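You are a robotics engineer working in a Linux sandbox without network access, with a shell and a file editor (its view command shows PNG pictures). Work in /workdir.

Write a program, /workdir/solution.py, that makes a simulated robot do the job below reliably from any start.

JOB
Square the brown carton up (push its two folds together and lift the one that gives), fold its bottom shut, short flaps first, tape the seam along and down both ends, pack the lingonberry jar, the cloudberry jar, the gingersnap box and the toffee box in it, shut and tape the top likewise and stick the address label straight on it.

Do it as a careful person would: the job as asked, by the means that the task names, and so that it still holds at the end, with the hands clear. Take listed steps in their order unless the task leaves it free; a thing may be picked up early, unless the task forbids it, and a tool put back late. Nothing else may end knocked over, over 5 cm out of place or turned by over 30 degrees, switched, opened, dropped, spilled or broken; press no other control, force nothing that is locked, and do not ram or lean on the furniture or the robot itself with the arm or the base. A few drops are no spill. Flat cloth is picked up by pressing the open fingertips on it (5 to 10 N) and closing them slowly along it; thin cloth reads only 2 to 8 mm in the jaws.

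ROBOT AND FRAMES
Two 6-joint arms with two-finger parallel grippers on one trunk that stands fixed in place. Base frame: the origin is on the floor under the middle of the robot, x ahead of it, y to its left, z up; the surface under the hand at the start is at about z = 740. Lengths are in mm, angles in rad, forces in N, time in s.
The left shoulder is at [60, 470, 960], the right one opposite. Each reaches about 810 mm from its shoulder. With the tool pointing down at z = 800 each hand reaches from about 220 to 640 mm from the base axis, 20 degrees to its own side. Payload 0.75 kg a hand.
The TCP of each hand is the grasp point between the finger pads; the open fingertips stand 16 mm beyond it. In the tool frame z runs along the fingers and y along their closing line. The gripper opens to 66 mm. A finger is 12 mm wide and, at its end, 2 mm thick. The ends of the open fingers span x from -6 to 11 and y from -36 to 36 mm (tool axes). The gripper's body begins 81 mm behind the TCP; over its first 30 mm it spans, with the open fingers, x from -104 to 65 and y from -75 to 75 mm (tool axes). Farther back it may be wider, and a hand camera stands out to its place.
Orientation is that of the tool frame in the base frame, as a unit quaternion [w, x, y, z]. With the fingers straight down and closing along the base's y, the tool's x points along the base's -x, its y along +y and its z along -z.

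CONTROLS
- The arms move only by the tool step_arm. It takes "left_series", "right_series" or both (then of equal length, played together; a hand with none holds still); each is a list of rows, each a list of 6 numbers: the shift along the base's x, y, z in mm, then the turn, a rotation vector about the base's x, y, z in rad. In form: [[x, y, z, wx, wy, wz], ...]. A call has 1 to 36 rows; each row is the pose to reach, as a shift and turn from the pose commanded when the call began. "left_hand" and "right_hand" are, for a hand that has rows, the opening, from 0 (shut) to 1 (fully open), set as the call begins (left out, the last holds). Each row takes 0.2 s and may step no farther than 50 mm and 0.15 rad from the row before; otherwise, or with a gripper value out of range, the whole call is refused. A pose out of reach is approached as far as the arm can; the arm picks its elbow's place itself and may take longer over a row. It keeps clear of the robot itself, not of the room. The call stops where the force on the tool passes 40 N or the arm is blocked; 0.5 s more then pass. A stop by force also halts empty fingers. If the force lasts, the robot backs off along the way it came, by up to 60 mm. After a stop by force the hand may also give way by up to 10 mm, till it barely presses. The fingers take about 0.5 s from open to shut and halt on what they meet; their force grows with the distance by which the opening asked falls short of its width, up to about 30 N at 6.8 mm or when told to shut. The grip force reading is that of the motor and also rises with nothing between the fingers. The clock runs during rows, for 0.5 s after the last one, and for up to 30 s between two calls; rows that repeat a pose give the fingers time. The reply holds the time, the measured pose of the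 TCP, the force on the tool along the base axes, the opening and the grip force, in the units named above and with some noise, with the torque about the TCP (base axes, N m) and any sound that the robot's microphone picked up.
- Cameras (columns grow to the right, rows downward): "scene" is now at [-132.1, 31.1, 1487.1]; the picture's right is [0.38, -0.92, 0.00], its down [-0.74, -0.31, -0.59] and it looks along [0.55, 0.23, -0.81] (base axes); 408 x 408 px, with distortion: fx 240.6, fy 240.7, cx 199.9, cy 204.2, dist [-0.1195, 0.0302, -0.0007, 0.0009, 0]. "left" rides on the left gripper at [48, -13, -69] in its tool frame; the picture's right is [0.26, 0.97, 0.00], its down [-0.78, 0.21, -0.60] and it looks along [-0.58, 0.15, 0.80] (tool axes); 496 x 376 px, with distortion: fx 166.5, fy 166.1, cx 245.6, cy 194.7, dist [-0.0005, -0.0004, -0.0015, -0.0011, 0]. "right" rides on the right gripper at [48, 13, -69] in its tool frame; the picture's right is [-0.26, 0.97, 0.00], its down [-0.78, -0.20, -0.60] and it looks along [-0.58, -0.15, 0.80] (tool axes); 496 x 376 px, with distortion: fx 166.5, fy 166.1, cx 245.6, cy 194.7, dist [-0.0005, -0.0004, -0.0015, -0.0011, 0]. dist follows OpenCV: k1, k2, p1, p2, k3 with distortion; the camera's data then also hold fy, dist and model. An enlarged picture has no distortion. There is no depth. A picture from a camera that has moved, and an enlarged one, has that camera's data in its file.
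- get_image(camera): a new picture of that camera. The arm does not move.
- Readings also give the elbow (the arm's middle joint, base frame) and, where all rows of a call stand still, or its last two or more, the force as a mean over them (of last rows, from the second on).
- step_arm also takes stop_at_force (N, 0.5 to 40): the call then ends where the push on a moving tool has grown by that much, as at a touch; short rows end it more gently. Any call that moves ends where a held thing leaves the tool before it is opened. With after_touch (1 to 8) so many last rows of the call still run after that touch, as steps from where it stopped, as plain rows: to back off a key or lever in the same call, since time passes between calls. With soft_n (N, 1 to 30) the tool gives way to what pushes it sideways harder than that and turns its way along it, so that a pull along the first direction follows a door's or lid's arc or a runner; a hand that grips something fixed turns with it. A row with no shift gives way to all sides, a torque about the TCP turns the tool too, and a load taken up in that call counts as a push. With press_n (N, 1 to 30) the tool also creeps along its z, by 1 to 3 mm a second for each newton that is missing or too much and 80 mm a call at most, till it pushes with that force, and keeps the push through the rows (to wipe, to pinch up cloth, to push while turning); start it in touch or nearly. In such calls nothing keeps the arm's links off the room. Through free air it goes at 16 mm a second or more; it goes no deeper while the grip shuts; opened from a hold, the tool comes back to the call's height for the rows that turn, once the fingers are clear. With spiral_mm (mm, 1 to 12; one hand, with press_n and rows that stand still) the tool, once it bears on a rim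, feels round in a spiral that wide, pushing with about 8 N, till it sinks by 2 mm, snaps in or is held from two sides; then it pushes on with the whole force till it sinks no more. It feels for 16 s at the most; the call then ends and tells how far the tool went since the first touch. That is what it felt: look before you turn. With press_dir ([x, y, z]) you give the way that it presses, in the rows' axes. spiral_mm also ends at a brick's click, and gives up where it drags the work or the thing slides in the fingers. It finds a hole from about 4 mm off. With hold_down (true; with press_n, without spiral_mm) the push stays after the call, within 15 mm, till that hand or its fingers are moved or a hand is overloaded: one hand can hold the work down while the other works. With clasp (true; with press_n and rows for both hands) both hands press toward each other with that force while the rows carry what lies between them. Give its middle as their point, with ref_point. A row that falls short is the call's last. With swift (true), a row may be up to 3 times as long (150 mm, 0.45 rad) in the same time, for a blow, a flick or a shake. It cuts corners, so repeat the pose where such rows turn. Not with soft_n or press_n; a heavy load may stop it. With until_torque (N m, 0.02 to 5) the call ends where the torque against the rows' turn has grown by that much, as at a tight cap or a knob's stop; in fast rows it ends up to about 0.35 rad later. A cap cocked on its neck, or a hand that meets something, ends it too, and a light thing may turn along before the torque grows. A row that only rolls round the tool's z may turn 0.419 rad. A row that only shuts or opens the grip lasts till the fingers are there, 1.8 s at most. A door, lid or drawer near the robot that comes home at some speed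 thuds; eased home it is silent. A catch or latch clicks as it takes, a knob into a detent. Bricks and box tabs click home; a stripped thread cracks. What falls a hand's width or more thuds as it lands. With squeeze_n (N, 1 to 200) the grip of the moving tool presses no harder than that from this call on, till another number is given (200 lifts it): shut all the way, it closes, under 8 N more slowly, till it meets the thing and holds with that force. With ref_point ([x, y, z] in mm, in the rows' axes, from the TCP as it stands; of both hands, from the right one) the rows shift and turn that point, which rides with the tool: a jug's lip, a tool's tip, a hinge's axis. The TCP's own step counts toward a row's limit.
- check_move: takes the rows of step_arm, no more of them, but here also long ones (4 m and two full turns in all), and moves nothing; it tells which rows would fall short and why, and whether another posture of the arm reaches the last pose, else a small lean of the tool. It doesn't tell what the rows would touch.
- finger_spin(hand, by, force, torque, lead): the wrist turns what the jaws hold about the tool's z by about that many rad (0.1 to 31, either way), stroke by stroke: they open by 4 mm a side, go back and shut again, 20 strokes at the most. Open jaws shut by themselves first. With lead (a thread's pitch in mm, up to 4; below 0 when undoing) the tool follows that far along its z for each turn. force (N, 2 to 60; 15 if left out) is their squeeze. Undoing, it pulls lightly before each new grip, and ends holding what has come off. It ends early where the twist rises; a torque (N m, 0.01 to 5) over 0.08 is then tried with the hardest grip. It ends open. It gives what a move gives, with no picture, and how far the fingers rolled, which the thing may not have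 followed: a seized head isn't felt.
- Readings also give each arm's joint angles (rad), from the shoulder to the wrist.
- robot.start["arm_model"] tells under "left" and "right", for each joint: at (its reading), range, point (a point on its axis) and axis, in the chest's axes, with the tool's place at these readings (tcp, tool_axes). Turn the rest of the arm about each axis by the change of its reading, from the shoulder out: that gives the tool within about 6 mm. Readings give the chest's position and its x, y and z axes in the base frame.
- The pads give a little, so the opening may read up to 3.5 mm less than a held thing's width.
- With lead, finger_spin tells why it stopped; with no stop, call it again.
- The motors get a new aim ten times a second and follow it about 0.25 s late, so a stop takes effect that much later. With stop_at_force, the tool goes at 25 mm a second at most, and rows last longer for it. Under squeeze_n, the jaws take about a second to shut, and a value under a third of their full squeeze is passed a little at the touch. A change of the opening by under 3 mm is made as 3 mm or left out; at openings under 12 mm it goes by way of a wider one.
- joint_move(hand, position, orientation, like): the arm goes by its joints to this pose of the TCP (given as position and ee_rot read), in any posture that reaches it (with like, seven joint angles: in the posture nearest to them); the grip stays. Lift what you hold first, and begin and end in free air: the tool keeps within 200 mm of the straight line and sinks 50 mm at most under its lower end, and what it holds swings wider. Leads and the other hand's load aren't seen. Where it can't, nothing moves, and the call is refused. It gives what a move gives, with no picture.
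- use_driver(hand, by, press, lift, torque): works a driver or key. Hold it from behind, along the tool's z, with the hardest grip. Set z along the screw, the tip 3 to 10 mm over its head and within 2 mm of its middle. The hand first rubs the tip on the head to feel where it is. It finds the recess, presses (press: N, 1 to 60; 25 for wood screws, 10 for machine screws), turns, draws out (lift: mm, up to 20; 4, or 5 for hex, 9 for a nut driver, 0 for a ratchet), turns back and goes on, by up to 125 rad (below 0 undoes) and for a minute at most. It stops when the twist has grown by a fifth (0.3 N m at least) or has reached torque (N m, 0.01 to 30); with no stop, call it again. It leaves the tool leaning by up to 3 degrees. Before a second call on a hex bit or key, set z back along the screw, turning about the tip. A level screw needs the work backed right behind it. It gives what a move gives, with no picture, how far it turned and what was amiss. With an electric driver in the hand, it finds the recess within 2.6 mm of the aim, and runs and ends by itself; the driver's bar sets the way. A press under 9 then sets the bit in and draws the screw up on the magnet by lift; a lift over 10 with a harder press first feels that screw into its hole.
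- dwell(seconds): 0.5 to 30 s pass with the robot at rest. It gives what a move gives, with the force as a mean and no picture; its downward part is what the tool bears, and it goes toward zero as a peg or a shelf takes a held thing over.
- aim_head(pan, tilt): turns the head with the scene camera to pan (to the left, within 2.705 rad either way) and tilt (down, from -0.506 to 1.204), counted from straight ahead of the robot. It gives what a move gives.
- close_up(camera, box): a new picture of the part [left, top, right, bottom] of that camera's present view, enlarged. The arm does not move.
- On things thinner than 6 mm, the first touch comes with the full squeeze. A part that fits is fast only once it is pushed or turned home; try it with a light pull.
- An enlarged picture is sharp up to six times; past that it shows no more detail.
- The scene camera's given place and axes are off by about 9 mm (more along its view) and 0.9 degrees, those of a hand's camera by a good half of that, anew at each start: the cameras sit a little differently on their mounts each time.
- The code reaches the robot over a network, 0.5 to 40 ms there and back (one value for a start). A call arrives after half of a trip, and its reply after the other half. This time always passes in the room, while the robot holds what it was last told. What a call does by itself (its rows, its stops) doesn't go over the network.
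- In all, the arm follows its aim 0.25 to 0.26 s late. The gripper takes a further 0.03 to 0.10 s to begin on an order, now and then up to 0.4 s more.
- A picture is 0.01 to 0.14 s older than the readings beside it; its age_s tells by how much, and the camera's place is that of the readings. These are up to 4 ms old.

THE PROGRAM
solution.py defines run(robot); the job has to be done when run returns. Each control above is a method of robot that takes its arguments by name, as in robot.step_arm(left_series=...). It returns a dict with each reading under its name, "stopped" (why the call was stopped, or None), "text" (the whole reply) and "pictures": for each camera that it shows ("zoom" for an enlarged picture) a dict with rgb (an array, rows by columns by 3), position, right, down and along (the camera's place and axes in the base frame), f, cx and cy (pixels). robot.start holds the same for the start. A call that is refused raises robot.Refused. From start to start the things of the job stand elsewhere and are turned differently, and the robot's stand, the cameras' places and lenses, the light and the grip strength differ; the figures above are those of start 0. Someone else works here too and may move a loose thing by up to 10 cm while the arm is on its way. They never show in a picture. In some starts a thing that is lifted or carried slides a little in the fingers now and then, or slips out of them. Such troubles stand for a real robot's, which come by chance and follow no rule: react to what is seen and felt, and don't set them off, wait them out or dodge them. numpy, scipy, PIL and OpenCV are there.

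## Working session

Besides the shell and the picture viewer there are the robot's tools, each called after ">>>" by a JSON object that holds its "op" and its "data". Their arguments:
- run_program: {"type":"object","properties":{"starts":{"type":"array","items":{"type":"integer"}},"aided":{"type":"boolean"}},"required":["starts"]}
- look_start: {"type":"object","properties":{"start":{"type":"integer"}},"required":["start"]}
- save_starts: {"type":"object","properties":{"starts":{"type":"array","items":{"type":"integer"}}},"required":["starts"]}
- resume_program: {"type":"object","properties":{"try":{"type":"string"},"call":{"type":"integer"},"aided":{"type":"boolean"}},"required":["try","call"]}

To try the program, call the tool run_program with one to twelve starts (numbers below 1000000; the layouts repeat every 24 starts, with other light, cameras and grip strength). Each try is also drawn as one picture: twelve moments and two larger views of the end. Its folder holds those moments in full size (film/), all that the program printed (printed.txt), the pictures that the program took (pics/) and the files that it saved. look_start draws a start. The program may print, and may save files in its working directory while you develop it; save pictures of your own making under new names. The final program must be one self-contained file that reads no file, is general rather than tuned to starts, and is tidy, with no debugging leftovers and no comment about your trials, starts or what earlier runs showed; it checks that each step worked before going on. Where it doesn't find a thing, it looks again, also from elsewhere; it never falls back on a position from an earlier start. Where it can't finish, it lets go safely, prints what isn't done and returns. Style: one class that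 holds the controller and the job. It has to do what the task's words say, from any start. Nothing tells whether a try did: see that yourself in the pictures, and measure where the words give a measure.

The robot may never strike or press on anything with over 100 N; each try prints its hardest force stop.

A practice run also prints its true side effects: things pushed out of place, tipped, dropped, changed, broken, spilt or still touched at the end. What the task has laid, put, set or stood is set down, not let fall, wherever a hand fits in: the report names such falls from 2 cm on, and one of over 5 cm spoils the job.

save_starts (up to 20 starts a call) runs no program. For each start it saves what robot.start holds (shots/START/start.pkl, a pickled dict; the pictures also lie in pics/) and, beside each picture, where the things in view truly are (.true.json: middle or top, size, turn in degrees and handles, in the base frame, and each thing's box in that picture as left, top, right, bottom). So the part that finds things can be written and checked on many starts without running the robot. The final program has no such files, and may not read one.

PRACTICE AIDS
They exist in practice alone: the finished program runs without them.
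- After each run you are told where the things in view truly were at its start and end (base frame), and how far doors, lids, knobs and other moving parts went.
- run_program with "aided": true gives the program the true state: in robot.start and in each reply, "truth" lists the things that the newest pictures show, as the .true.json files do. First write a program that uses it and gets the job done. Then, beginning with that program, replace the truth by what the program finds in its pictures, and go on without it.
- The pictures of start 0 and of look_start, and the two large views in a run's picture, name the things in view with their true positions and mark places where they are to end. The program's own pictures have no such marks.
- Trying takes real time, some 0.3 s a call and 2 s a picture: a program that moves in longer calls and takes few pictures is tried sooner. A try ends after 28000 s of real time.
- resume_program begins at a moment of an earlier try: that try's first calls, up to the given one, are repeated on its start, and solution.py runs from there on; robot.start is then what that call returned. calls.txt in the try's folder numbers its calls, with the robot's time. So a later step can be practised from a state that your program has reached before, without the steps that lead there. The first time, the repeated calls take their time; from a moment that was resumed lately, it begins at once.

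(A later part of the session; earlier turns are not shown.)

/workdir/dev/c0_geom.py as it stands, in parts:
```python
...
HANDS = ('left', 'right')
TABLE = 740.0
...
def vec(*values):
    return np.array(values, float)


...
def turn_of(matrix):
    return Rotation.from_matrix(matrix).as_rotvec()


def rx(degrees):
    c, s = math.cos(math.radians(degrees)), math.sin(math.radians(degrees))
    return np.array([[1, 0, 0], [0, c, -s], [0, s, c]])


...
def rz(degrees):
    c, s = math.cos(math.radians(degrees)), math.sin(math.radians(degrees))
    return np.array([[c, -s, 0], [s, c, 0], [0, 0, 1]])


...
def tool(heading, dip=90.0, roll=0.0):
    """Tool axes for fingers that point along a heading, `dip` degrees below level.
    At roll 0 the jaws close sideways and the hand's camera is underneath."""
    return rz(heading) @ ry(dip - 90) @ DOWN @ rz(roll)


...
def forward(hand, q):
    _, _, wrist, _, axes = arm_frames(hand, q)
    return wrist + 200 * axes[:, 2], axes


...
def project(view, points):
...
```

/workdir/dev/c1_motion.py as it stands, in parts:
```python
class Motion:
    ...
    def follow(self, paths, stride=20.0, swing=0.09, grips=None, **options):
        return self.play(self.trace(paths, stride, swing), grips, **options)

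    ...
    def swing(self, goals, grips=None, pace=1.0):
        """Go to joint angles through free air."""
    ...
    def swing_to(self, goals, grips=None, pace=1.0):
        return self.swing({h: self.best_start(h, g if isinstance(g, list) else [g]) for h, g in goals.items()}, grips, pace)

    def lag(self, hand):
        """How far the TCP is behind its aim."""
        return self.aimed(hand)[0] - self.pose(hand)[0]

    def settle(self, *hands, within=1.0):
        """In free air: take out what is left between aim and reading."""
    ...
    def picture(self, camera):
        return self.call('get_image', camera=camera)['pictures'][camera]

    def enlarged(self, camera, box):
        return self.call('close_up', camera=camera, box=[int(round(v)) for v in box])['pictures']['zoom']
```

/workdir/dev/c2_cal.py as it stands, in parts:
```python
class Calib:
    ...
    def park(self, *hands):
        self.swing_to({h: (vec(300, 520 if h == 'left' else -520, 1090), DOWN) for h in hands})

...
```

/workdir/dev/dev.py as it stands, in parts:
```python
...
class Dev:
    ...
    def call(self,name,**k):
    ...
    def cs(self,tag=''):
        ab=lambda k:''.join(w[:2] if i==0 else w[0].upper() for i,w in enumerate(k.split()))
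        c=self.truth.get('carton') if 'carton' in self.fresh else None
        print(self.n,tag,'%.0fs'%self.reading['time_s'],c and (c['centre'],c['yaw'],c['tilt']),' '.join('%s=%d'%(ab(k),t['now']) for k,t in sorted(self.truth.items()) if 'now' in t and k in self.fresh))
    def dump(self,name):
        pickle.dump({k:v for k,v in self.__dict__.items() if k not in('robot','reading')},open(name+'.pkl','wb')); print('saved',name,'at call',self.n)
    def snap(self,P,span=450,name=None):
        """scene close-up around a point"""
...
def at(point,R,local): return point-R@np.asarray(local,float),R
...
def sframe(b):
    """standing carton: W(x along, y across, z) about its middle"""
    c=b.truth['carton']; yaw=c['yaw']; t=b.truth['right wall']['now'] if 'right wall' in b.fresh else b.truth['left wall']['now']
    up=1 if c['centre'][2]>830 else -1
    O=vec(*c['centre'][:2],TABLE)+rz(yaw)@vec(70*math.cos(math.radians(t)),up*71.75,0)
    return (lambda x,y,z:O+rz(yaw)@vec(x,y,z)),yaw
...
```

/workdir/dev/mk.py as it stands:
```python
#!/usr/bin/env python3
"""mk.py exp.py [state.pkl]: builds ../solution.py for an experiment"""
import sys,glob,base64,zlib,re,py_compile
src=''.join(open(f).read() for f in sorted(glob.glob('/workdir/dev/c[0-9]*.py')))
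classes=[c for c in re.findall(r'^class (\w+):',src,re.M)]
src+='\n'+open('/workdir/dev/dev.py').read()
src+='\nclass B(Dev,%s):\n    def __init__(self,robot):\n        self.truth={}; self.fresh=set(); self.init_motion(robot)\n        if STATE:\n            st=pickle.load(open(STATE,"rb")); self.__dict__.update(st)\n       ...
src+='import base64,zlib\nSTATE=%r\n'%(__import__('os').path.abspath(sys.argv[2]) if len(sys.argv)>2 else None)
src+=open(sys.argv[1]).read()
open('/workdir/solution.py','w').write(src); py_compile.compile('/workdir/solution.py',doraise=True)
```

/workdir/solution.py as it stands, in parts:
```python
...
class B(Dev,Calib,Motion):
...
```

View /workdir/pics/m.png

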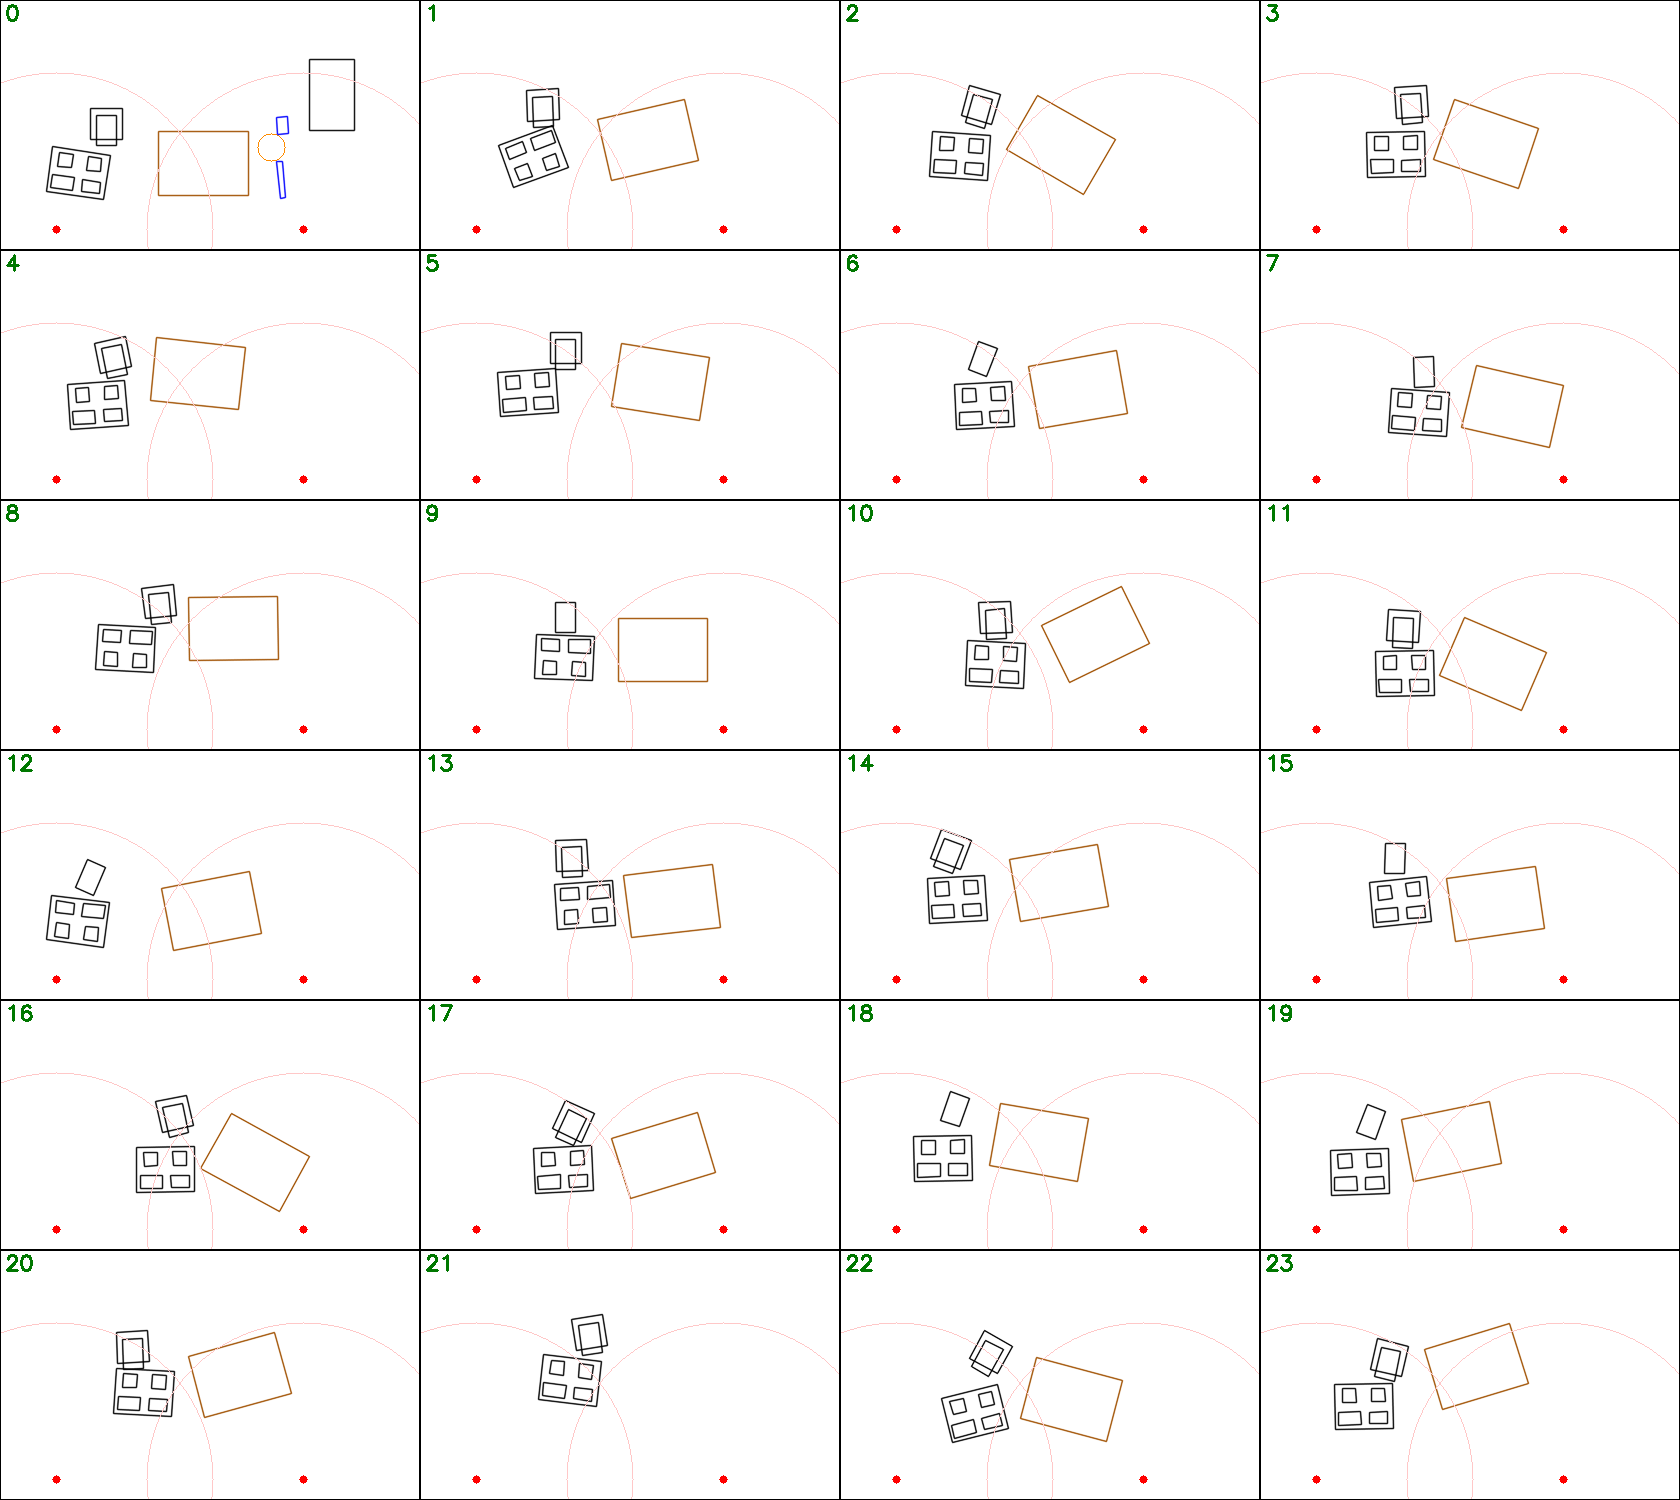

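View /workdir/start0/pics/000_scene.png

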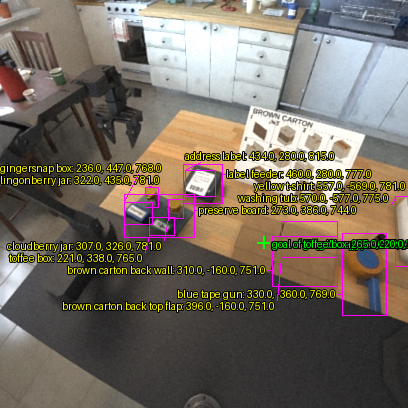

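```bash
cd /workdir/dev; cat > e30.py <<'EOF'
def run(robot):
    b=B(robot); b.picture('scene'); W,yaw=sframe(b); Y=rz(yaw)
    c0=vec(0,-50,146)
    def H(r,i,lift=0,dy=0,dip=2):
        low=min((rx(-r)@(vec(0,y,z)-c0))[2] for y in(-73.5,73.5) for z in(0,175))
        c=vec(0,c0[1]+dy,-low+lift)
        return {h:at(W(*(c+vec(s*(103.5-i),0,0))),Y@tool(0 if s<0 else 180,dip,s*(r-60)),(0,0,16)) for h,s in(('left',-1),('right',1))}
    Q=lambda L:{h:[x[h] for x in L] for h in HANDS}
    def rep(tag,snap=False):
        if snap: b.snap(W(0,60,120),620,tag)
        else: b.picture('scene')
        T=b.truth; print(b.n,tag,T['carton']['centre'],T['carton']['yaw'],T['carton']['tilt'],'lag',Y.T@b.lag('left'),Y.T@b.lag('right'),'F',(Y.T@b.reading['left_ft_force'])[0],(Y.T@b.reading['right_ft_force'])[0])
    assert np.allclose(Y@rx(-30)@Y.T@H(0,0,dip=0)['left'][1],H(30,0,dip=0)['left'][1]) and np.allclose(Y@rx(-30)@Y.T@H(0,0,dip=0)['right'][1],H(30,0,dip=0)['right'][1])
    seq=lambda i:[H(r,i,10,190*r/90) for r in np.linspace(0,90,13)]
    b.swing_to(Q([H(0,-35,30),H(0,-10)]+seq(5)),{'left':26,'right':26},pace=.6); b.follow(Q([H(0,-30),H(0,-8)]),stride=10); b.settle(*HANDS)
    for i in (2,4,6,8):
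        b.follow(Q([H(0,i)]),stride=2,rest=2); rep('clasp%d'%i)
        if (Y.T@(b.lag('left')-b.lag('right')))[0]>9: break
    S=seq(i)
    b.follow(Q(S[:1]),stride=4); rep('lift')
    b.follow(Q(S[:7]),stride=10); rep('r45',1)
    b.follow(Q(S[7:]),stride=10); rep('r90',1)
    b.follow(Q([H(90,i,0,190)]),stride=4); rep('down')
    b.follow(Q([H(90,-20,0,190),H(90,-40,80,190)]),stride=8); rep('off',1); b.cs(); b.dump('lying')
EOF
python3 mk.py e30.py pre41.pkl && python3 mock.py 8; python3 - <<'EOF'
import cv2,glob
for f in sorted(glob.glob('/workdir/runs/042_start8/pics/*.png'))[:6]: print(f,cv2.imread(f).shape)
EOF
```

```text
mock ok, 28 s
/workdir/runs/042_start8/pics/225_scene.png (408, 408, 3)
/workdir/runs/042_start8/pics/231_scene.png (408, 408, 3)
/workdir/runs/042_start8/pics/233_scene.png (408, 408, 3)
/workdir/runs/042_start8/pics/235_scene.png (408, 408, 3)
/workdir/runs/042_start8/pics/237_scene.png (408, 408, 3)
/workdir/runs/042_start8/pics/239_scene.png (408, 408, 3)
```

>>> {"op": "resume_program", "data": {"try": "041_start8", "call": 182, "aided": true}}

```text
start 8: the program crashed; ended at 284 s after 4 calls; force stops 0; side effects: parcel right is still touched; picture: runs/044_start8/film.png
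truly, at the start (base frame, mm): brown carton middle [442.0, -133.0, 742.0], turned -89.0 degrees; lingonberry jar middle [321.0, 153.0, 781.0], turned 87.0 degrees; brown carton inside top [398.0, -134.0, 813.0], turned -89.0 degrees; cloudberry jar middle [327.0, 263.0, 781.0], turned 87.0 degrees; gingersnap box middle [408.0, 148.0, 768.0], turned 87.0 degrees; toffee box middle [414.0, 258.0, 765.0], turned 87.0 degrees; address label middle [518.0, 76.0, 815.0], turned -84.0 degrees; preserve board middle [366.0, 206.0, 744.0], turned 87.0 degrees; label feeder middle [544.0, 79.0, 777.0], turned -84.0 degrees; brown carton left bottom flap middle [360.0, -105.0, 748.0], turned to 0.0 degrees (shut 90.0, open 0.0); brown carton front bottom flap middle [356.0, -135.0, 742.0], turned to 0.0 degrees (shut 90.0, open 0.0); brown carton back bottom flap middle [359.0, -275.0, 751.0], turned to 0.0 degrees (shut 90.0, open 0.0); brown carton left wall middle [442.0, -103.0, 748.0], turned to 2.0 degrees (shut 90.0, open 0.0); brown carton back wall middle [445.0, -273.0, 751.0], turned to 178.0 degrees (shut 90.0, open 0.0); brown carton left top flap middle [524.0, -102.0, 748.0], turned to 0.0 degrees (shut 90.0, open 0.0); brown carton front top flap middle [529.0, -132.0, 742.0], turned to 0.0 degrees (shut 90.0, open 0.0)
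truly, at the end (base frame, mm): brown carton middle [245.0, -128.0, 861.0], turned -83.0 degrees; lingonberry jar middle [321.0, 153.0, 781.0], turned 87.0 degrees; brown carton inside top [316.0, -119.0, 906.0], turned -83.0 degrees; cloudberry jar middle [327.0, 263.0, 781.0], turned 87.0 degrees; gingersnap box middle [408.0, 148.0, 768.0], turned 87.0 degrees; toffee box middle [414.0, 258.0, 765.0], turned 87.0 degrees; address label middle [518.0, 76.0, 815.0], turned -84.0 degrees; brown carton right wall middle [329.0, -219.0, 861.0], turned to 90.8 degrees (shut 90.0, open 0.0); brown carton right bottom flap middle [324.0, -183.0, 905.0], turned to 94.6 degrees (shut 90.0, open 0.0); brown carton left wall middle [304.0, -16.0, 861.0], turned to 90.8 degrees (shut 90.0, open 0.0); brown carton left top flap middle [304.0, -16.0, 779.0], turned to 0.0 degrees (shut 90.0, open 0.0); brown carton right top flap middle [329.0, -219.0, 779.0], turned to -0.0 degrees (shut 90.0, open 0.0); brown carton left bottom flap middle [309.0, -52.0, 904.0], turned to 97.0 degrees (shut 90.0, open 0.0); brown carton front bottom flap middle [280.0, -123.0, 912.0], turned to 90.4 degrees (shut 90.0, open 0.0); brown carton back bottom flap middle [352.0, -112.0, 912.0], turned to 90.7 degrees (shut 90.0, open 0.0); brown carton front top flap middle [246.0, -127.0, 775.0], turned to 1.1 degrees (shut 90.0, open 0.0)
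truly, parts that move: brown carton left bottom flap turns from 90 (shut) to 0 (open) degrees: 0 at the start, 0 to 97 on the way, 97 at the end; brown carton front bottom flap turns from 90 (shut) to 0 (open) degrees: 0 at the start, 0 to 90.5 on the way, 90.4 at the end; brown carton back bottom flap turns from 90 (shut) to 0 (open) degrees: 0 at the start, 0 to 90.7 on the way, 90.7 at the end; brown carton left wall turns from 90 (shut) to 0 (open) degrees: 2 at the start, 2 to 90.8 on the way, 90.8 at the end; brown carton back wall turns from 90 (shut) to 0 (open) degrees: 178 at the start, 178 to 178 on the way, 178 at the end; brown carton left top flap turns from 90 (shut) to 0 (open) degrees: 0 at the start, 0 to 0 on the way, 0 at the end; brown carton front top flap turns from 90 (shut) to 0 (open) degrees: 0 at the start, 0 to 1.1 on the way, 1.1 at the end; brown carton right wall turns from 90 (shut) to 0 (open) degrees: 90.8 at the start, 90.8 to 90.8 on the way, 90.8 at the end
  >> 184 left hand out of reach, approached as far as the arm can: row 3 (row 3: the arm would meet the robot's body; short by 10.0 mm and 0.052 rad)
  >> 185 left hand out of reach, approached as far as the arm can: row 1 (row 1: the arm would meet the robot's body; short by 7.0 mm and 0.017 rad)
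Traceback (most recent call last):
  File "solution.py", line 595, in run
    b.swing_to(Q([H(0,-35,30),H(0,-10)]+seq(5)),{'left':26,'right':26},pace=.6); b.follow(Q([H(0,-30),H(0,-8)]),stride=10); b.settle(*HANDS)
                                                                                                                            ~~~~~~~~^^^^^^^^
  File "solution.py", line 338, in settle
    self.send(orders)
    ~~~~~~~~~^^^^^^^^
  File "solution.py", line 241, in send
    if self.call('step_arm', **arguments, **options)['stopped']:
       ~~~~~~~~~^^^^^^^^^^^^^^^^^^^^^^^^^^^^^^^^^^^^
  File "solution.py", line 498, in call
    r=super().call(name,**k)
  File "solution.py", line 175, in call
    reply = getattr(self.robot, name)(**arguments)
Refused: row 15 steps farther than a row can; nothing moved
```

```bash
cd /workdir/dev; cat > e31.py <<'EOF'
import re
def run(robot):
    b=B(robot); b.call('aim_head',pan=0.0,tilt=0.85)
    def probe(h,poses,tag):
        p0,R0=forward(h,b.sent[h])
        rows=[[float(v) for v in (*(p-p0),*turn_of(R@R0.T))] for p,R in poses]
        try: t=b.call('check_move',**{h+'_series':rows})['text']
        except robot.Refused as e: t=str(e)
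        return t.replace('\n',' ')
    b.park(*HANDS)
    first=True
    for h,s in(('right',-1),('left',1)):
        R=tool(-90*s,0,-90*s)
        if R[0,0]<0: R=R@rz(180)
        for y,z in ((-100,870),(0,870),(100,870),(200,870),(0,800),(0,830),(0,850),(0,900),(0,920),(0,950),(0,1000),(0,1100)) if s<0 else ((0,870),(100,870)):
            X=np.arange(330,150,-6.); t=probe(h,[(vec(330,s*y,max(z,950)),R)]+[(vec(x,s*y,z),R) for x in X],'')
            m=re.search(r'rows? (\d+)',t)
            if first: print(t[:600]); first=False
            print(h,'bracket y',s*y-s*-118,'z',z,'x', X[int(m.group(1))-2]-115 if m else None,t[60:150] if m else '')
    for y in(-100,-200,-300):
      for x in(80,130,160,190):
        Z=np.arange(960,820,-4.); R=tool(70,70); t=probe('right',[(vec(x,y,z),R) for z in Z],''); m=re.search(r'rows? (\d+)',t)
        print('tip',x,y,Z[int(m.group(1))-1]-15 if m else None,t[60:130] if m else '')
    # wrist bend against roll
    q=vec(0,0.1,1.5,0,1.3,0)
    b.swing({'right':q})
    for q6 in(0,45,90,135,165,-90,-135):
        A=np.arange(80,126,2.); t=probe('right',[forward('right',q+vec(0,0,0,0,0,math.radians(q6*k/3))) for k in(1,2,3)]+[forward('right',vec(*q[:4],math.radians(a),math.radians(q6))) for a in A],''); m=re.search(r'rows? (\d+)',t)
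        print('q6',q6,'q5',A[int(m.group(1))-4] if m else None,t[60:150] if m else '')
EOF
python3 mk.py e31.py
cat > e32.py <<'EOF'
def run(robot):
    b=B(robot); b.call('aim_head',pan=0.0,tilt=0.85); b.park(*HANDS)
    ov=b.picture('scene'); tiles=[]
    for x,y in ((400,330),(400,60),(400,-210),(400,-480)):
        u,v=project(ov,vec(x,y,TABLE))[0]; u=np.clip(u,51,356)
        tiles.append(b.enlarged('scene',(u-50,v-50,u+50,v+50)))
    pickle.dump(dict(ov=ov,tiles=tiles,truth=b.truth),open('survey.pkl','wb'))
EOF
```

```text
(no output)
```

>>> {"op": "run_program", "data": {"starts": [8], "aided": true}}

```text
start 8: the program ran to its end; ended at 7 s after 36 calls; force stops 0; side effects: none; picture: runs/045_start8/film.png
truly, at the start (base frame, mm): brown carton middle [442.0, -133.0, 742.0], turned -89.0 degrees; lingonberry jar middle [321.0, 153.0, 781.0], turned 87.0 degrees; brown carton inside top [398.0, -134.0, 813.0], turned -89.0 degrees; cloudberry jar middle [327.0, 263.0, 781.0], turned 87.0 degrees; gingersnap box middle [408.0, 148.0, 768.0], turned 87.0 degrees; toffee box middle [414.0, 258.0, 765.0], turned 87.0 degrees; address label middle [518.0, 76.0, 815.0], turned -84.0 degrees; preserve board middle [366.0, 206.0, 744.0], turned 87.0 degrees; label feeder middle [544.0, 79.0, 777.0], turned -84.0 degrees; brown carton left bottom flap middle [360.0, -105.0, 748.0], turned to 0.0 degrees (shut 90.0, open 0.0); brown carton front bottom flap middle [356.0, -135.0, 742.0], turned to 0.0 degrees (shut 90.0, open 0.0); brown carton back bottom flap middle [359.0, -275.0, 751.0], turned to 0.0 degrees (shut 90.0, open 0.0); brown carton left wall middle [442.0, -103.0, 748.0], turned to 2.0 degrees (shut 90.0, open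 0.0); brown carton back wall middle [445.0, -273.0, 751.0], turned to 178.0 degrees (shut 90.0, open 0.0); brown carton left top flap middle [524.0, -102.0, 748.0], turned to 0.0 degrees (shut 90.0, open 0.0); brown carton front top flap middle [529.0, -132.0, 742.0], turned to 0.0 degrees (shut 90.0, open 0.0)
truly, at the end (base frame, mm): brown carton middle [442.0, -133.0, 742.0], turned -89.0 degrees; lingonberry jar middle [321.0, 153.0, 781.0], turned 87.0 degrees; brown carton inside top [398.0, -134.0, 813.0], turned -89.0 degrees; cloudberry jar middle [327.0, 263.0, 781.0], turned 87.0 degrees; gingersnap box middle [408.0, 148.0, 768.0], turned 87.0 degrees; toffee box middle [414.0, 258.0, 765.0], turned 87.0 degrees; address label middle [518.0, 76.0, 815.0], turned -84.0 degrees; blue tape gun middle [427.0, -540.0, 769.0], turned -9.0 degrees; brown carton right top flap middle [528.0, -302.0, 744.0], turned to -0.0 degrees (shut 90.0, open 0.0); brown carton back top flap middle [531.0, -272.0, 751.0], turned to 0.0 degrees (shut 90.0, open 0.0); brown carton back wall middle [445.0, -273.0, 751.0], turned to 178.0 degrees (shut 90.0, open 0.0); brown carton back bottom flap middle [359.0, -275.0, 751.0], turned to 0.0 degrees (shut 90.0, open 0.0); parcel leaflet middle [754.0, -229.0, 873.0], turned -105.0 degrees; yellow t-shirt middle [657.0, -769.0, 781.0], its own corners (two of the hem, then the upper outer ends) [[661.0, -833.0, 745.0], [661.0, -780.0, 745.0], [760.0, -749.0, 745.0], [581.0, -826.0, 745.0]], the middle of its top edge [668.0, -704.0, 746.0], 18% lying open
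truly, parts that move: brown carton left bottom flap turns from 90 (shut) to 0 (open) degrees: 0 at the start, 0 to 0 on the way, 0 at the end; brown carton front bottom flap turns from 90 (shut) to 0 (open) degrees: 0 at the start, 0 to 0 on the way, 0 at the end; brown carton back bottom flap turns from 90 (shut) to 0 (open) degrees: 0 at the start, 0 to 0 on the way, 0 at the end; brown carton left wall turns from 90 (shut) to 0 (open) degrees: 2 at the start, 2 to 2 on the way, 2 at the end; brown carton back wall turns from 90 (shut) to 0 (open) degrees: 178 at the start, 178 to 178 on the way, 178 at the end; brown carton left top flap turns from 90 (shut) to 0 (open) degrees: 0 at the start, 0 to 0 on the way, 0 at the end; brown carton front top flap turns from 90 (shut) to 0 (open) degrees: 0 at the start, 0 to 0 on the way, 0 at the end; brown carton back top flap turns from 90 (shut) to 0 (open) degrees: 0 at the start, 0 to 0 on the way, 0 at the end
25, 26, 27, 28, 29, 30, 31 (ro
right bracket y -318 z 870 x 41.0 10, 11, 12, 13, 14, 15, 16, 17, 18, 19, 20, 21, 22, 23, 24, 25, 26, 27, 28, 29, 30, 31 (ro
right bracket y -118 z 800 x 41.0 10, 11, 12, 13, 14, 15, 16, 17, 18, 19, 20, 21, 22, 23, 24, 25, 26, 27, 28, 29, 30, 31 (ro
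right bracket y -118 z 830 x 41.0 10, 11, 12, 13, 14, 15, 16, 17, 18, 19, 20, 21, 22, 23, 24, 25, 26, 27, 28, 29, 30, 31 (ro
right bracket y -118 z 850 x 41.0 10, 11, 12, 13, 14, 15, 16, 17, 18, 19, 20, 21, 22, 23, 24, 25, 26, 27, 28, 29, 30, 31 (ro
right bracket y -118 z 900 x 41.0 10, 11, 12, 13, 14, 15, 16, 17, 18, 19, 20, 21, 22, 23, 24, 25, 26, 27, 28, 29, 30, 31 (ro
right bracket y -118 z 920 x 41.0 10, 11, 12, 13, 14, 15, 16, 17, 18, 19, 20, 21, 22, 23, 24, 25, 26, 27, 28, 29, 30, 31 (ro
right bracket y -118 z 950 x 41.0 10, 11, 12, 13, 14, 15, 16, 17, 18, 19, 20, 21, 22, 23, 24, 25, 26, 27, 28, 29, 30, 31 (ro
right bracket y -118 z 1000 x 41.0 10, 11, 12, 13, 14, 15, 16, 17, 18, 19, 20, 21, 22, 23, 24, 25, 26, 27, 28, 29, 30, 31 (ro
right bracket y -118 z 1100 x None 
left bracket y 118 z 870 x 41.0 0, 11, 12, 13, 14, 15, 16, 17, 18, 19, 20, 21, 22, 23, 24, 25, 26, 27, 28, 29, 30, 31 (row
left bracket y 218 z 870 x 41.0 0, 11, 12, 13, 14, 15, 16, 17, 18, 19, 20, 21, 22, 23, 24, 25, 26, 27, 28, 29, 30, 31 (row
tip 80 -100 837.0  35 (row 28: the arm would meet the robot's body; short by 4.0 mm and 
tip 130 -100 837.0  35 (row 28: the arm would meet the robot's body; short by 4.0 mm and 
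tip 160 -100 837.0  35 (row 28: the arm would meet the robot's body; short by 4.0 mm and 
tip 190 -100 837.0  35 (row 28: the arm would meet the robot's body; short by 4.0 mm and 
tip 80 -200 837.0  35 (row 28: the arm would meet the robot's body; short by 4.0 mm and 
tip 130 -200 837.0  35 (row 28: the arm would meet the robot's body; short by 4.0 mm and 
tip 160 -200 837.0  35 (row 28: the arm would meet the robot's body; short by 4.0 mm and 
tip 190 -200 837.0  35 (row 28: the arm would meet the robot's body; short by 4.0 mm and 
tip 80 -300 837.0  35 (row 28: the arm would meet the robot's body; short by 4.0 mm and 
tip 130 -300 837.0  35 (row 28: the arm would meet the robot's body; short by 4.0 mm and 
tip 160 -300 837.0  35 (row 28: the arm would meet the robot's body; short by 4.0 mm and 
tip 190 -300 837.0  35 (row 28: the arm would meet the robot's body; short by 4.0 mm and 
q6 0 q5 None 
q6 45 q5 None 
q6 90 q5 None 
q6 135 q5 None 
q6 165 q5 None 
q6 -90 q5 None 
q6 -135 q5 None
```

```bash
cd /workdir; head -c 900 runs/045_start8/printed.txt; echo; head -c 700 runs/045_start8/calls.txt; ls runs/045_start8
```

```text
right hand would fall short: row 1, 2, 3, 4, 5, 6, 7, 8, 9, 10, 11, 12, 13, 14, 15, 16, 17, 18, 19, 20, 21, 22, 23, 24, 25, 26, 27, 28, 29, 30, 31 (row 1: joint 4 at its end (1 is at the shoulder); short by 181.0 mm and 0.908 rad; no clear posture reaches the last pose from here)
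right bracket y -18 z 870 x 41.0 10, 11, 12, 13, 14, 15, 16, 17, 18, 19, 20, 21, 22, 23, 24, 25, 26, 27, 28, 29, 30, 31 (ro
right bracket y -118 z 870 x 41.0 10, 11, 12, 13, 14, 15, 16, 17, 18, 19, 20, 21, 22, 23, 24, 25, 26, 27, 28, 29, 30, 31 (ro
right bracket y -218 z 870 x 41.0 10, 11, 12, 13, 14, 15, 16, 17, 18, 19, 20, 21, 22, 23, 24, 25, 26, 27, 28, 29, 30, 31 (ro
right bracket y -318 z 870 x 41.0 10, 11, 12, 13, 14, 15, 16, 17, 18, 19, 20, 21, 22, 23, 24, 25, 26, 27, 28, 29, 30, 31 (ro
right bracket y -118 z 800 x 41.0 10, 11, 12, 13, 14, 15, 16, 17, 18, 19, 20, 21, 22, 23, 24, 25, 26, 27, 28, 29, 30, 31
1 1.1 s aim_head
2 4.6 s step_arm
3 4.6 s check_move
4 4.6 s check_move
5 4.6 s check_move
6 4.6 s check_move
7 4.7 s check_move
8 4.7 s check_move
9 4.7 s check_move
10 4.7 s check_move
11 4.7 s check_move
12 4.7 s check_move
13 4.7 s check_move
14 4.7 s check_move
15 4.7 s check_move
16 4.7 s check_move
17 4.7 s check_move
18 4.8 s check_move
19 4.8 s check_move
20 4.8 s check_move
21 4.8 s check_move
22 4.8 s check_move
23 4.8 s check_move
24 4.8 s check_move
25 4.8 s check_move
26 4.8 s check_move
27 4.8 s check_move
28 4.8 s check_move
29 6.8 s step_arm
30 6.8 s check_move
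31 6.8 s check_move
32 6.8 s check_move
33 6.8 s check_move
34 6.8 s check_move
35 6.8 s check_move
36 6.8 s check_calls.txt
film
film.png
pics
printed.txt
solution.py
```

View /workdir/runs/044_start8/film.png

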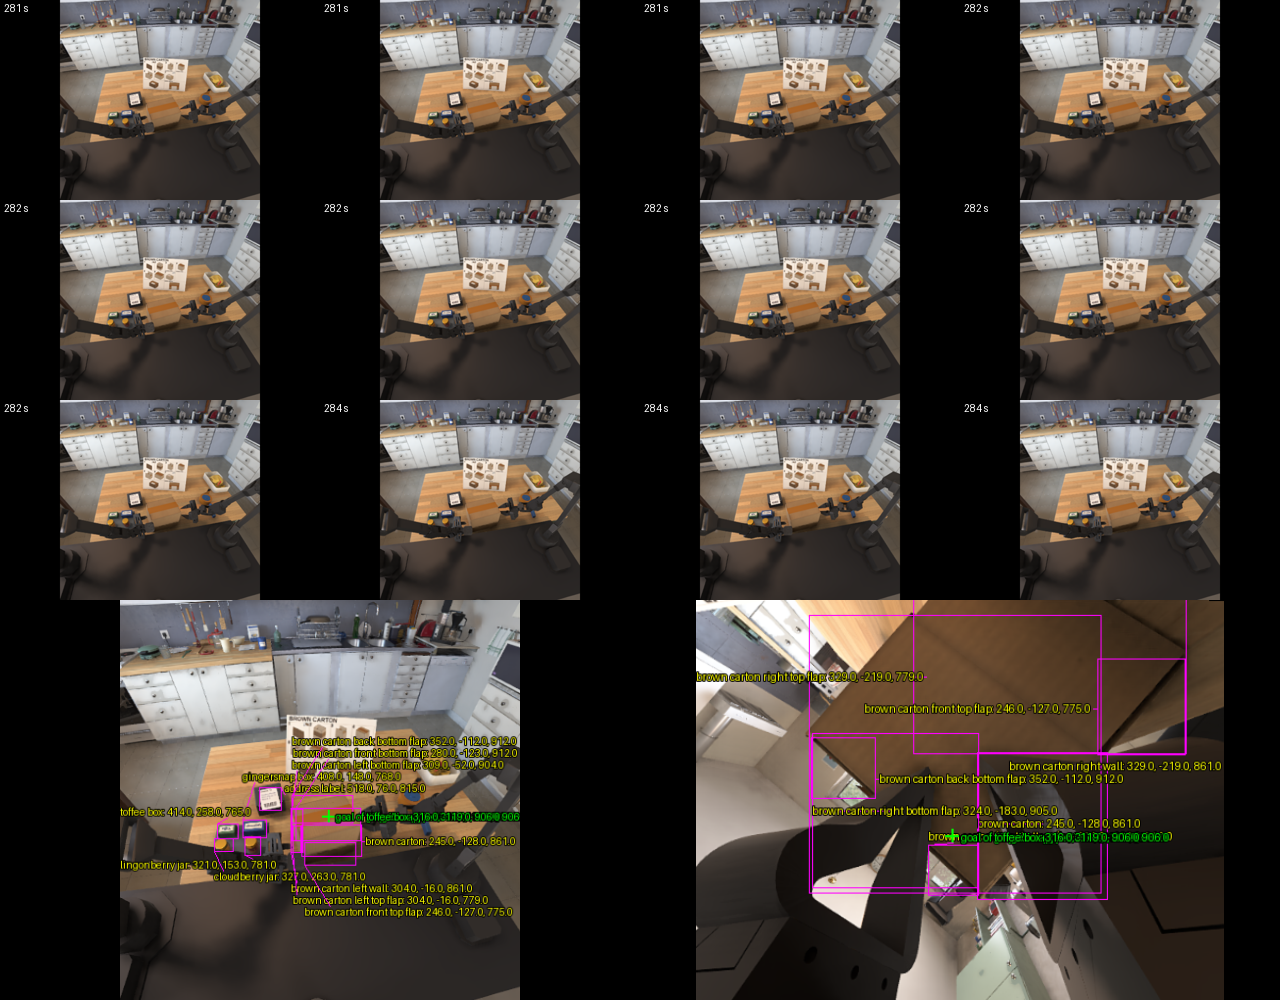

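```bash
cd /workdir/dev; cat > e31.py <<'EOF'
import re
def run(robot):
    b=B(robot); b.call('aim_head',pan=0.0,tilt=0.85)
    def probe(h,poses):
        p0,R0=forward(h,b.sent[h])
        rows=[[float(v) for v in (*(p-p0),*turn_of(R@R0.T))] for p,R in poses]
        try: t=b.call('check_move',**{h+'_series':rows})['text']
        except robot.Refused as e: t=str(e)
        m=re.search(r'\(row (\d+): ([^;]*); short by ([\d.]+)',t)
        return (int(m.group(1))-1,m.group(2)[-22:],float(m.group(3))) if m else (None,t[:60],0)
    b.park(*HANDS); h='right'
    for roll,ext in((90,115),(0,76)):
        R=tool(90,0,roll)
        if roll and R[0,0]<0: R=R@rz(180)
        b.swing_to({h:(vec(340,-100,1020),R)},pace=.7)
        for y,z in ((-150,870),(-50,870),(50,870),(0,800),(0,830),(0,850),(0,900),(0,920),(0,940),(0,960)):
            X=np.arange(330,150,-6.); i,why,d=probe(h,[(vec(x,y,z),R) for x in X])
            print('ext',ext,'y',y,'z',z,'x',None if i is None else X[i]-ext+d,why)
    R=tool(90,0,0)
    for x in(100,140,180,220):
        Z=np.arange(1020,860,-5.); i,why,d=probe(h,[(vec(x,0,z),R) for z in Z]); print('down',x,None if i is None else Z[i]+d-65,why)
    b.park(h); b.swing_to({'left':(vec(350,30,1000),tool(-90,30)),'right':(vec(350,-200,1000),tool(90,30))})
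    for dx,dz in((0,0),(0,60),(90,0),(130,0),(0,120)):
        Yv=np.arange(-100,250,10.); i,why,d=probe(h,[(vec(350+dx,y,1000+dz),tool(90,30)) for y in Yv]); print('other',dx,dz,None if i is None else Yv[i]-d,why)
    b.park(*HANDS)
    q=vec(0,0.1,1.5,0,1.3,0)
    b.swing({'right':q})
    for q6 in(0,90,135,165,-135):
      for sg in(1,-1):
        if sg<0: q[4]=-1.0; b.swing({'right':q})
        else: q[4]=1.3; b.swing({'right':q})
        A=sg*np.arange(80,128,2.); i,why,d=probe(h,[forward('right',q+vec(0,0,0,0,0,math.radians(q6*k/3))) for k in(1,2,3)]+[forward('right',vec(*q[:4],math.radians(a),math.radians(q6))) for a in A])
        print('q6',q6,'q5',None if i is None else A[i-3],why,d)
EOF
python3 mk.py e31.py
```

```text
(no output)
```

>>> {"op": "resume_program", "data": {"try": "045_start8", "call": 1, "aided": true}}

```text
start 8: the program ran to its end; ended at 88 s after 58 calls; force stops 0; side effects: none; picture: runs/046_start8/film.png
truly, at the start (base frame, mm): brown carton middle [442.0, -133.0, 742.0], turned -89.0 degrees; lingonberry jar middle [321.0, 153.0, 781.0], turned 87.0 degrees; brown carton inside top [398.0, -134.0, 813.0], turned -89.0 degrees; cloudberry jar middle [327.0, 263.0, 781.0], turned 87.0 degrees; gingersnap box middle [408.0, 148.0, 768.0], turned 87.0 degrees; toffee box middle [414.0, 258.0, 765.0], turned 87.0 degrees; address label middle [518.0, 76.0, 815.0], turned -84.0 degrees; preserve board middle [366.0, 206.0, 744.0], turned 87.0 degrees; label feeder middle [544.0, 79.0, 777.0], turned -84.0 degrees; brown carton left bottom flap middle [360.0, -105.0, 748.0], turned to 0.0 degrees (shut 90.0, open 0.0); brown carton front bottom flap middle [356.0, -135.0, 742.0], turned to 0.0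 degrees (shut 90.0, open 0.0); brown carton back bottom flap middle [359.0, -275.0, 751.0], turned to 0.0 degrees (shut 90.0, open 0.0); brown carton left wall middle [442.0, -103.0, 748.0], turned to 2.0 degrees (shut 90.0, open 0.0); brown carton back wall middle [445.0, -273.0, 751.0], turned to 178.0 degrees (shut 90.0, open 0.0); brown carton left top flap middle [524.0, -102.0, 748.0], turned to 0.0 degrees (shut 90.0, open 0.0); brown carton front top flap middle [529.0, -132.0, 742.0], turned to 0.0 degrees (shut 90.0, open 0.0)
truly, at the end (base frame, mm): brown carton middle [442.0, -133.0, 742.0], turned -89.0 degrees; lingonberry jar middle [321.0, 153.0, 781.0], turned 87.0 degrees; brown carton inside top [398.0, -134.0, 813.0], turned -89.0 degrees; cloudberry jar middle [327.0, 263.0, 781.0], turned 87.0 degrees; gingersnap box middle [408.0, 148.0, 768.0], turned 87.0 degrees; toffee box middle [414.0, 258.0, 765.0], turned 87.0 degrees; address label middle [518.0, 76.0, 815.0], turned -84.0 degrees
truly, parts that move: brown carton left bottom flap turns from 90 (shut) to 0 (open) degrees: 0 at the start, 0 to 0 on the way, 0 at the end; brown carton front bottom flap turns from 90 (shut) to 0 (open) degrees: 0 at the start, 0 to 0 on the way, 0 at the end; brown carton back bottom flap turns from 90 (shut) to 0 (open) degrees: 0 at the start, 0 to 0 on the way, 0 at the end; brown carton left wall turns from 90 (shut) to 0 (open) degrees: 2 at the start, 2 to 2 on the way, 2 at the end; brown carton back wall turns from 90 (shut) to 0 (open) degrees: 178 at the start, 178 to 178 on the way, 178 at the end; brown carton left top flap turns from 90 (shut) to 0 (open) degrees: 0 at the start, 0 to 0 on the way, 0 at the end; brown carton front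 top flap turns from 90 (shut) to 0 (open) degrees: 0 at the start, 0 to 0 on the way, 0 at the end; brown carton back top flap turns from 90 (shut) to 0 (open) degrees: 0 at the start, 0 to 0 on the way, 0 at the end
ext 115 y -150 z 870 x 94.0  meet the robot's body
ext 115 y -50 z 870 x 94.0  meet the robot's body
ext 115 y 50 z 870 x 94.0  meet the robot's body
ext 115 y 0 z 800 x 177.0  meet the robot's body
ext 115 y 0 z 830 x 177.0  meet the robot's body
ext 115 y 0 z 850 x 177.0  meet the robot's body
ext 115 y 0 z 900 x 88.0  meet the robot's body
ext 115 y 0 z 920 x None every row is in reach
ext 115 y 0 z 940 x None every row is in reach
ext 115 y 0 z 960 x None every row is in reach
ext 76 y -150 z 870 x 127.0  meet the robot's body
ext 76 y -50 z 870 x 127.0  meet the robot's body
ext 76 y 50 z 870 x 126.0  meet the robot's body
ext 76 y 0 z 800 x 177.0  meet the robot's body
ext 76 y 0 z 830 x 177.0  meet the robot's body
ext 76 y 0 z 850 x 176.0  meet the robot's body
ext 76 y 0 z 900 x 115.0  meet the robot's body
ext 76 y 0 z 920 x None every row is in reach
ext 76 y 0 z 940 x None every row is in reach
ext 76 y 0 z 960 x None every row is in reach
down 100 838.0  meet the robot's body
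down 140 837.0  meet the robot's body
down 180 838.0  meet the robot's body
down 220 None every row is in reach
other 0 0 182.0 uld meet the other arm
other 0 60 133.0 uld meet the other arm
other 90 0 154.0 (1 is at the shoulder)
other 130 0 117.0 the arm is stretched
other 0 120 136.0 uld meet the other arm
q6 0 q5 None every row is in reach 0
q6 0 q5 -106.0 (1 is at the shoulder) 4.0
q6 90 q5 None every row is in reach 0
q6 90 q5 -106.0 (1 is at the shoulder) 4.0
q6 135 q5 None every row is in reach 0
q6 135 q5 -106.0 (1 is at the shoulder) 4.0
q6 165 q5 None every row is in reach 0
q6 165 q5 -106.0 (1 is at the shoulder) 4.0
q6 -135 q5 None every row is in reach 0
q6 -135 q5 -106.0 (1 is at the shoulder) 4.0
```

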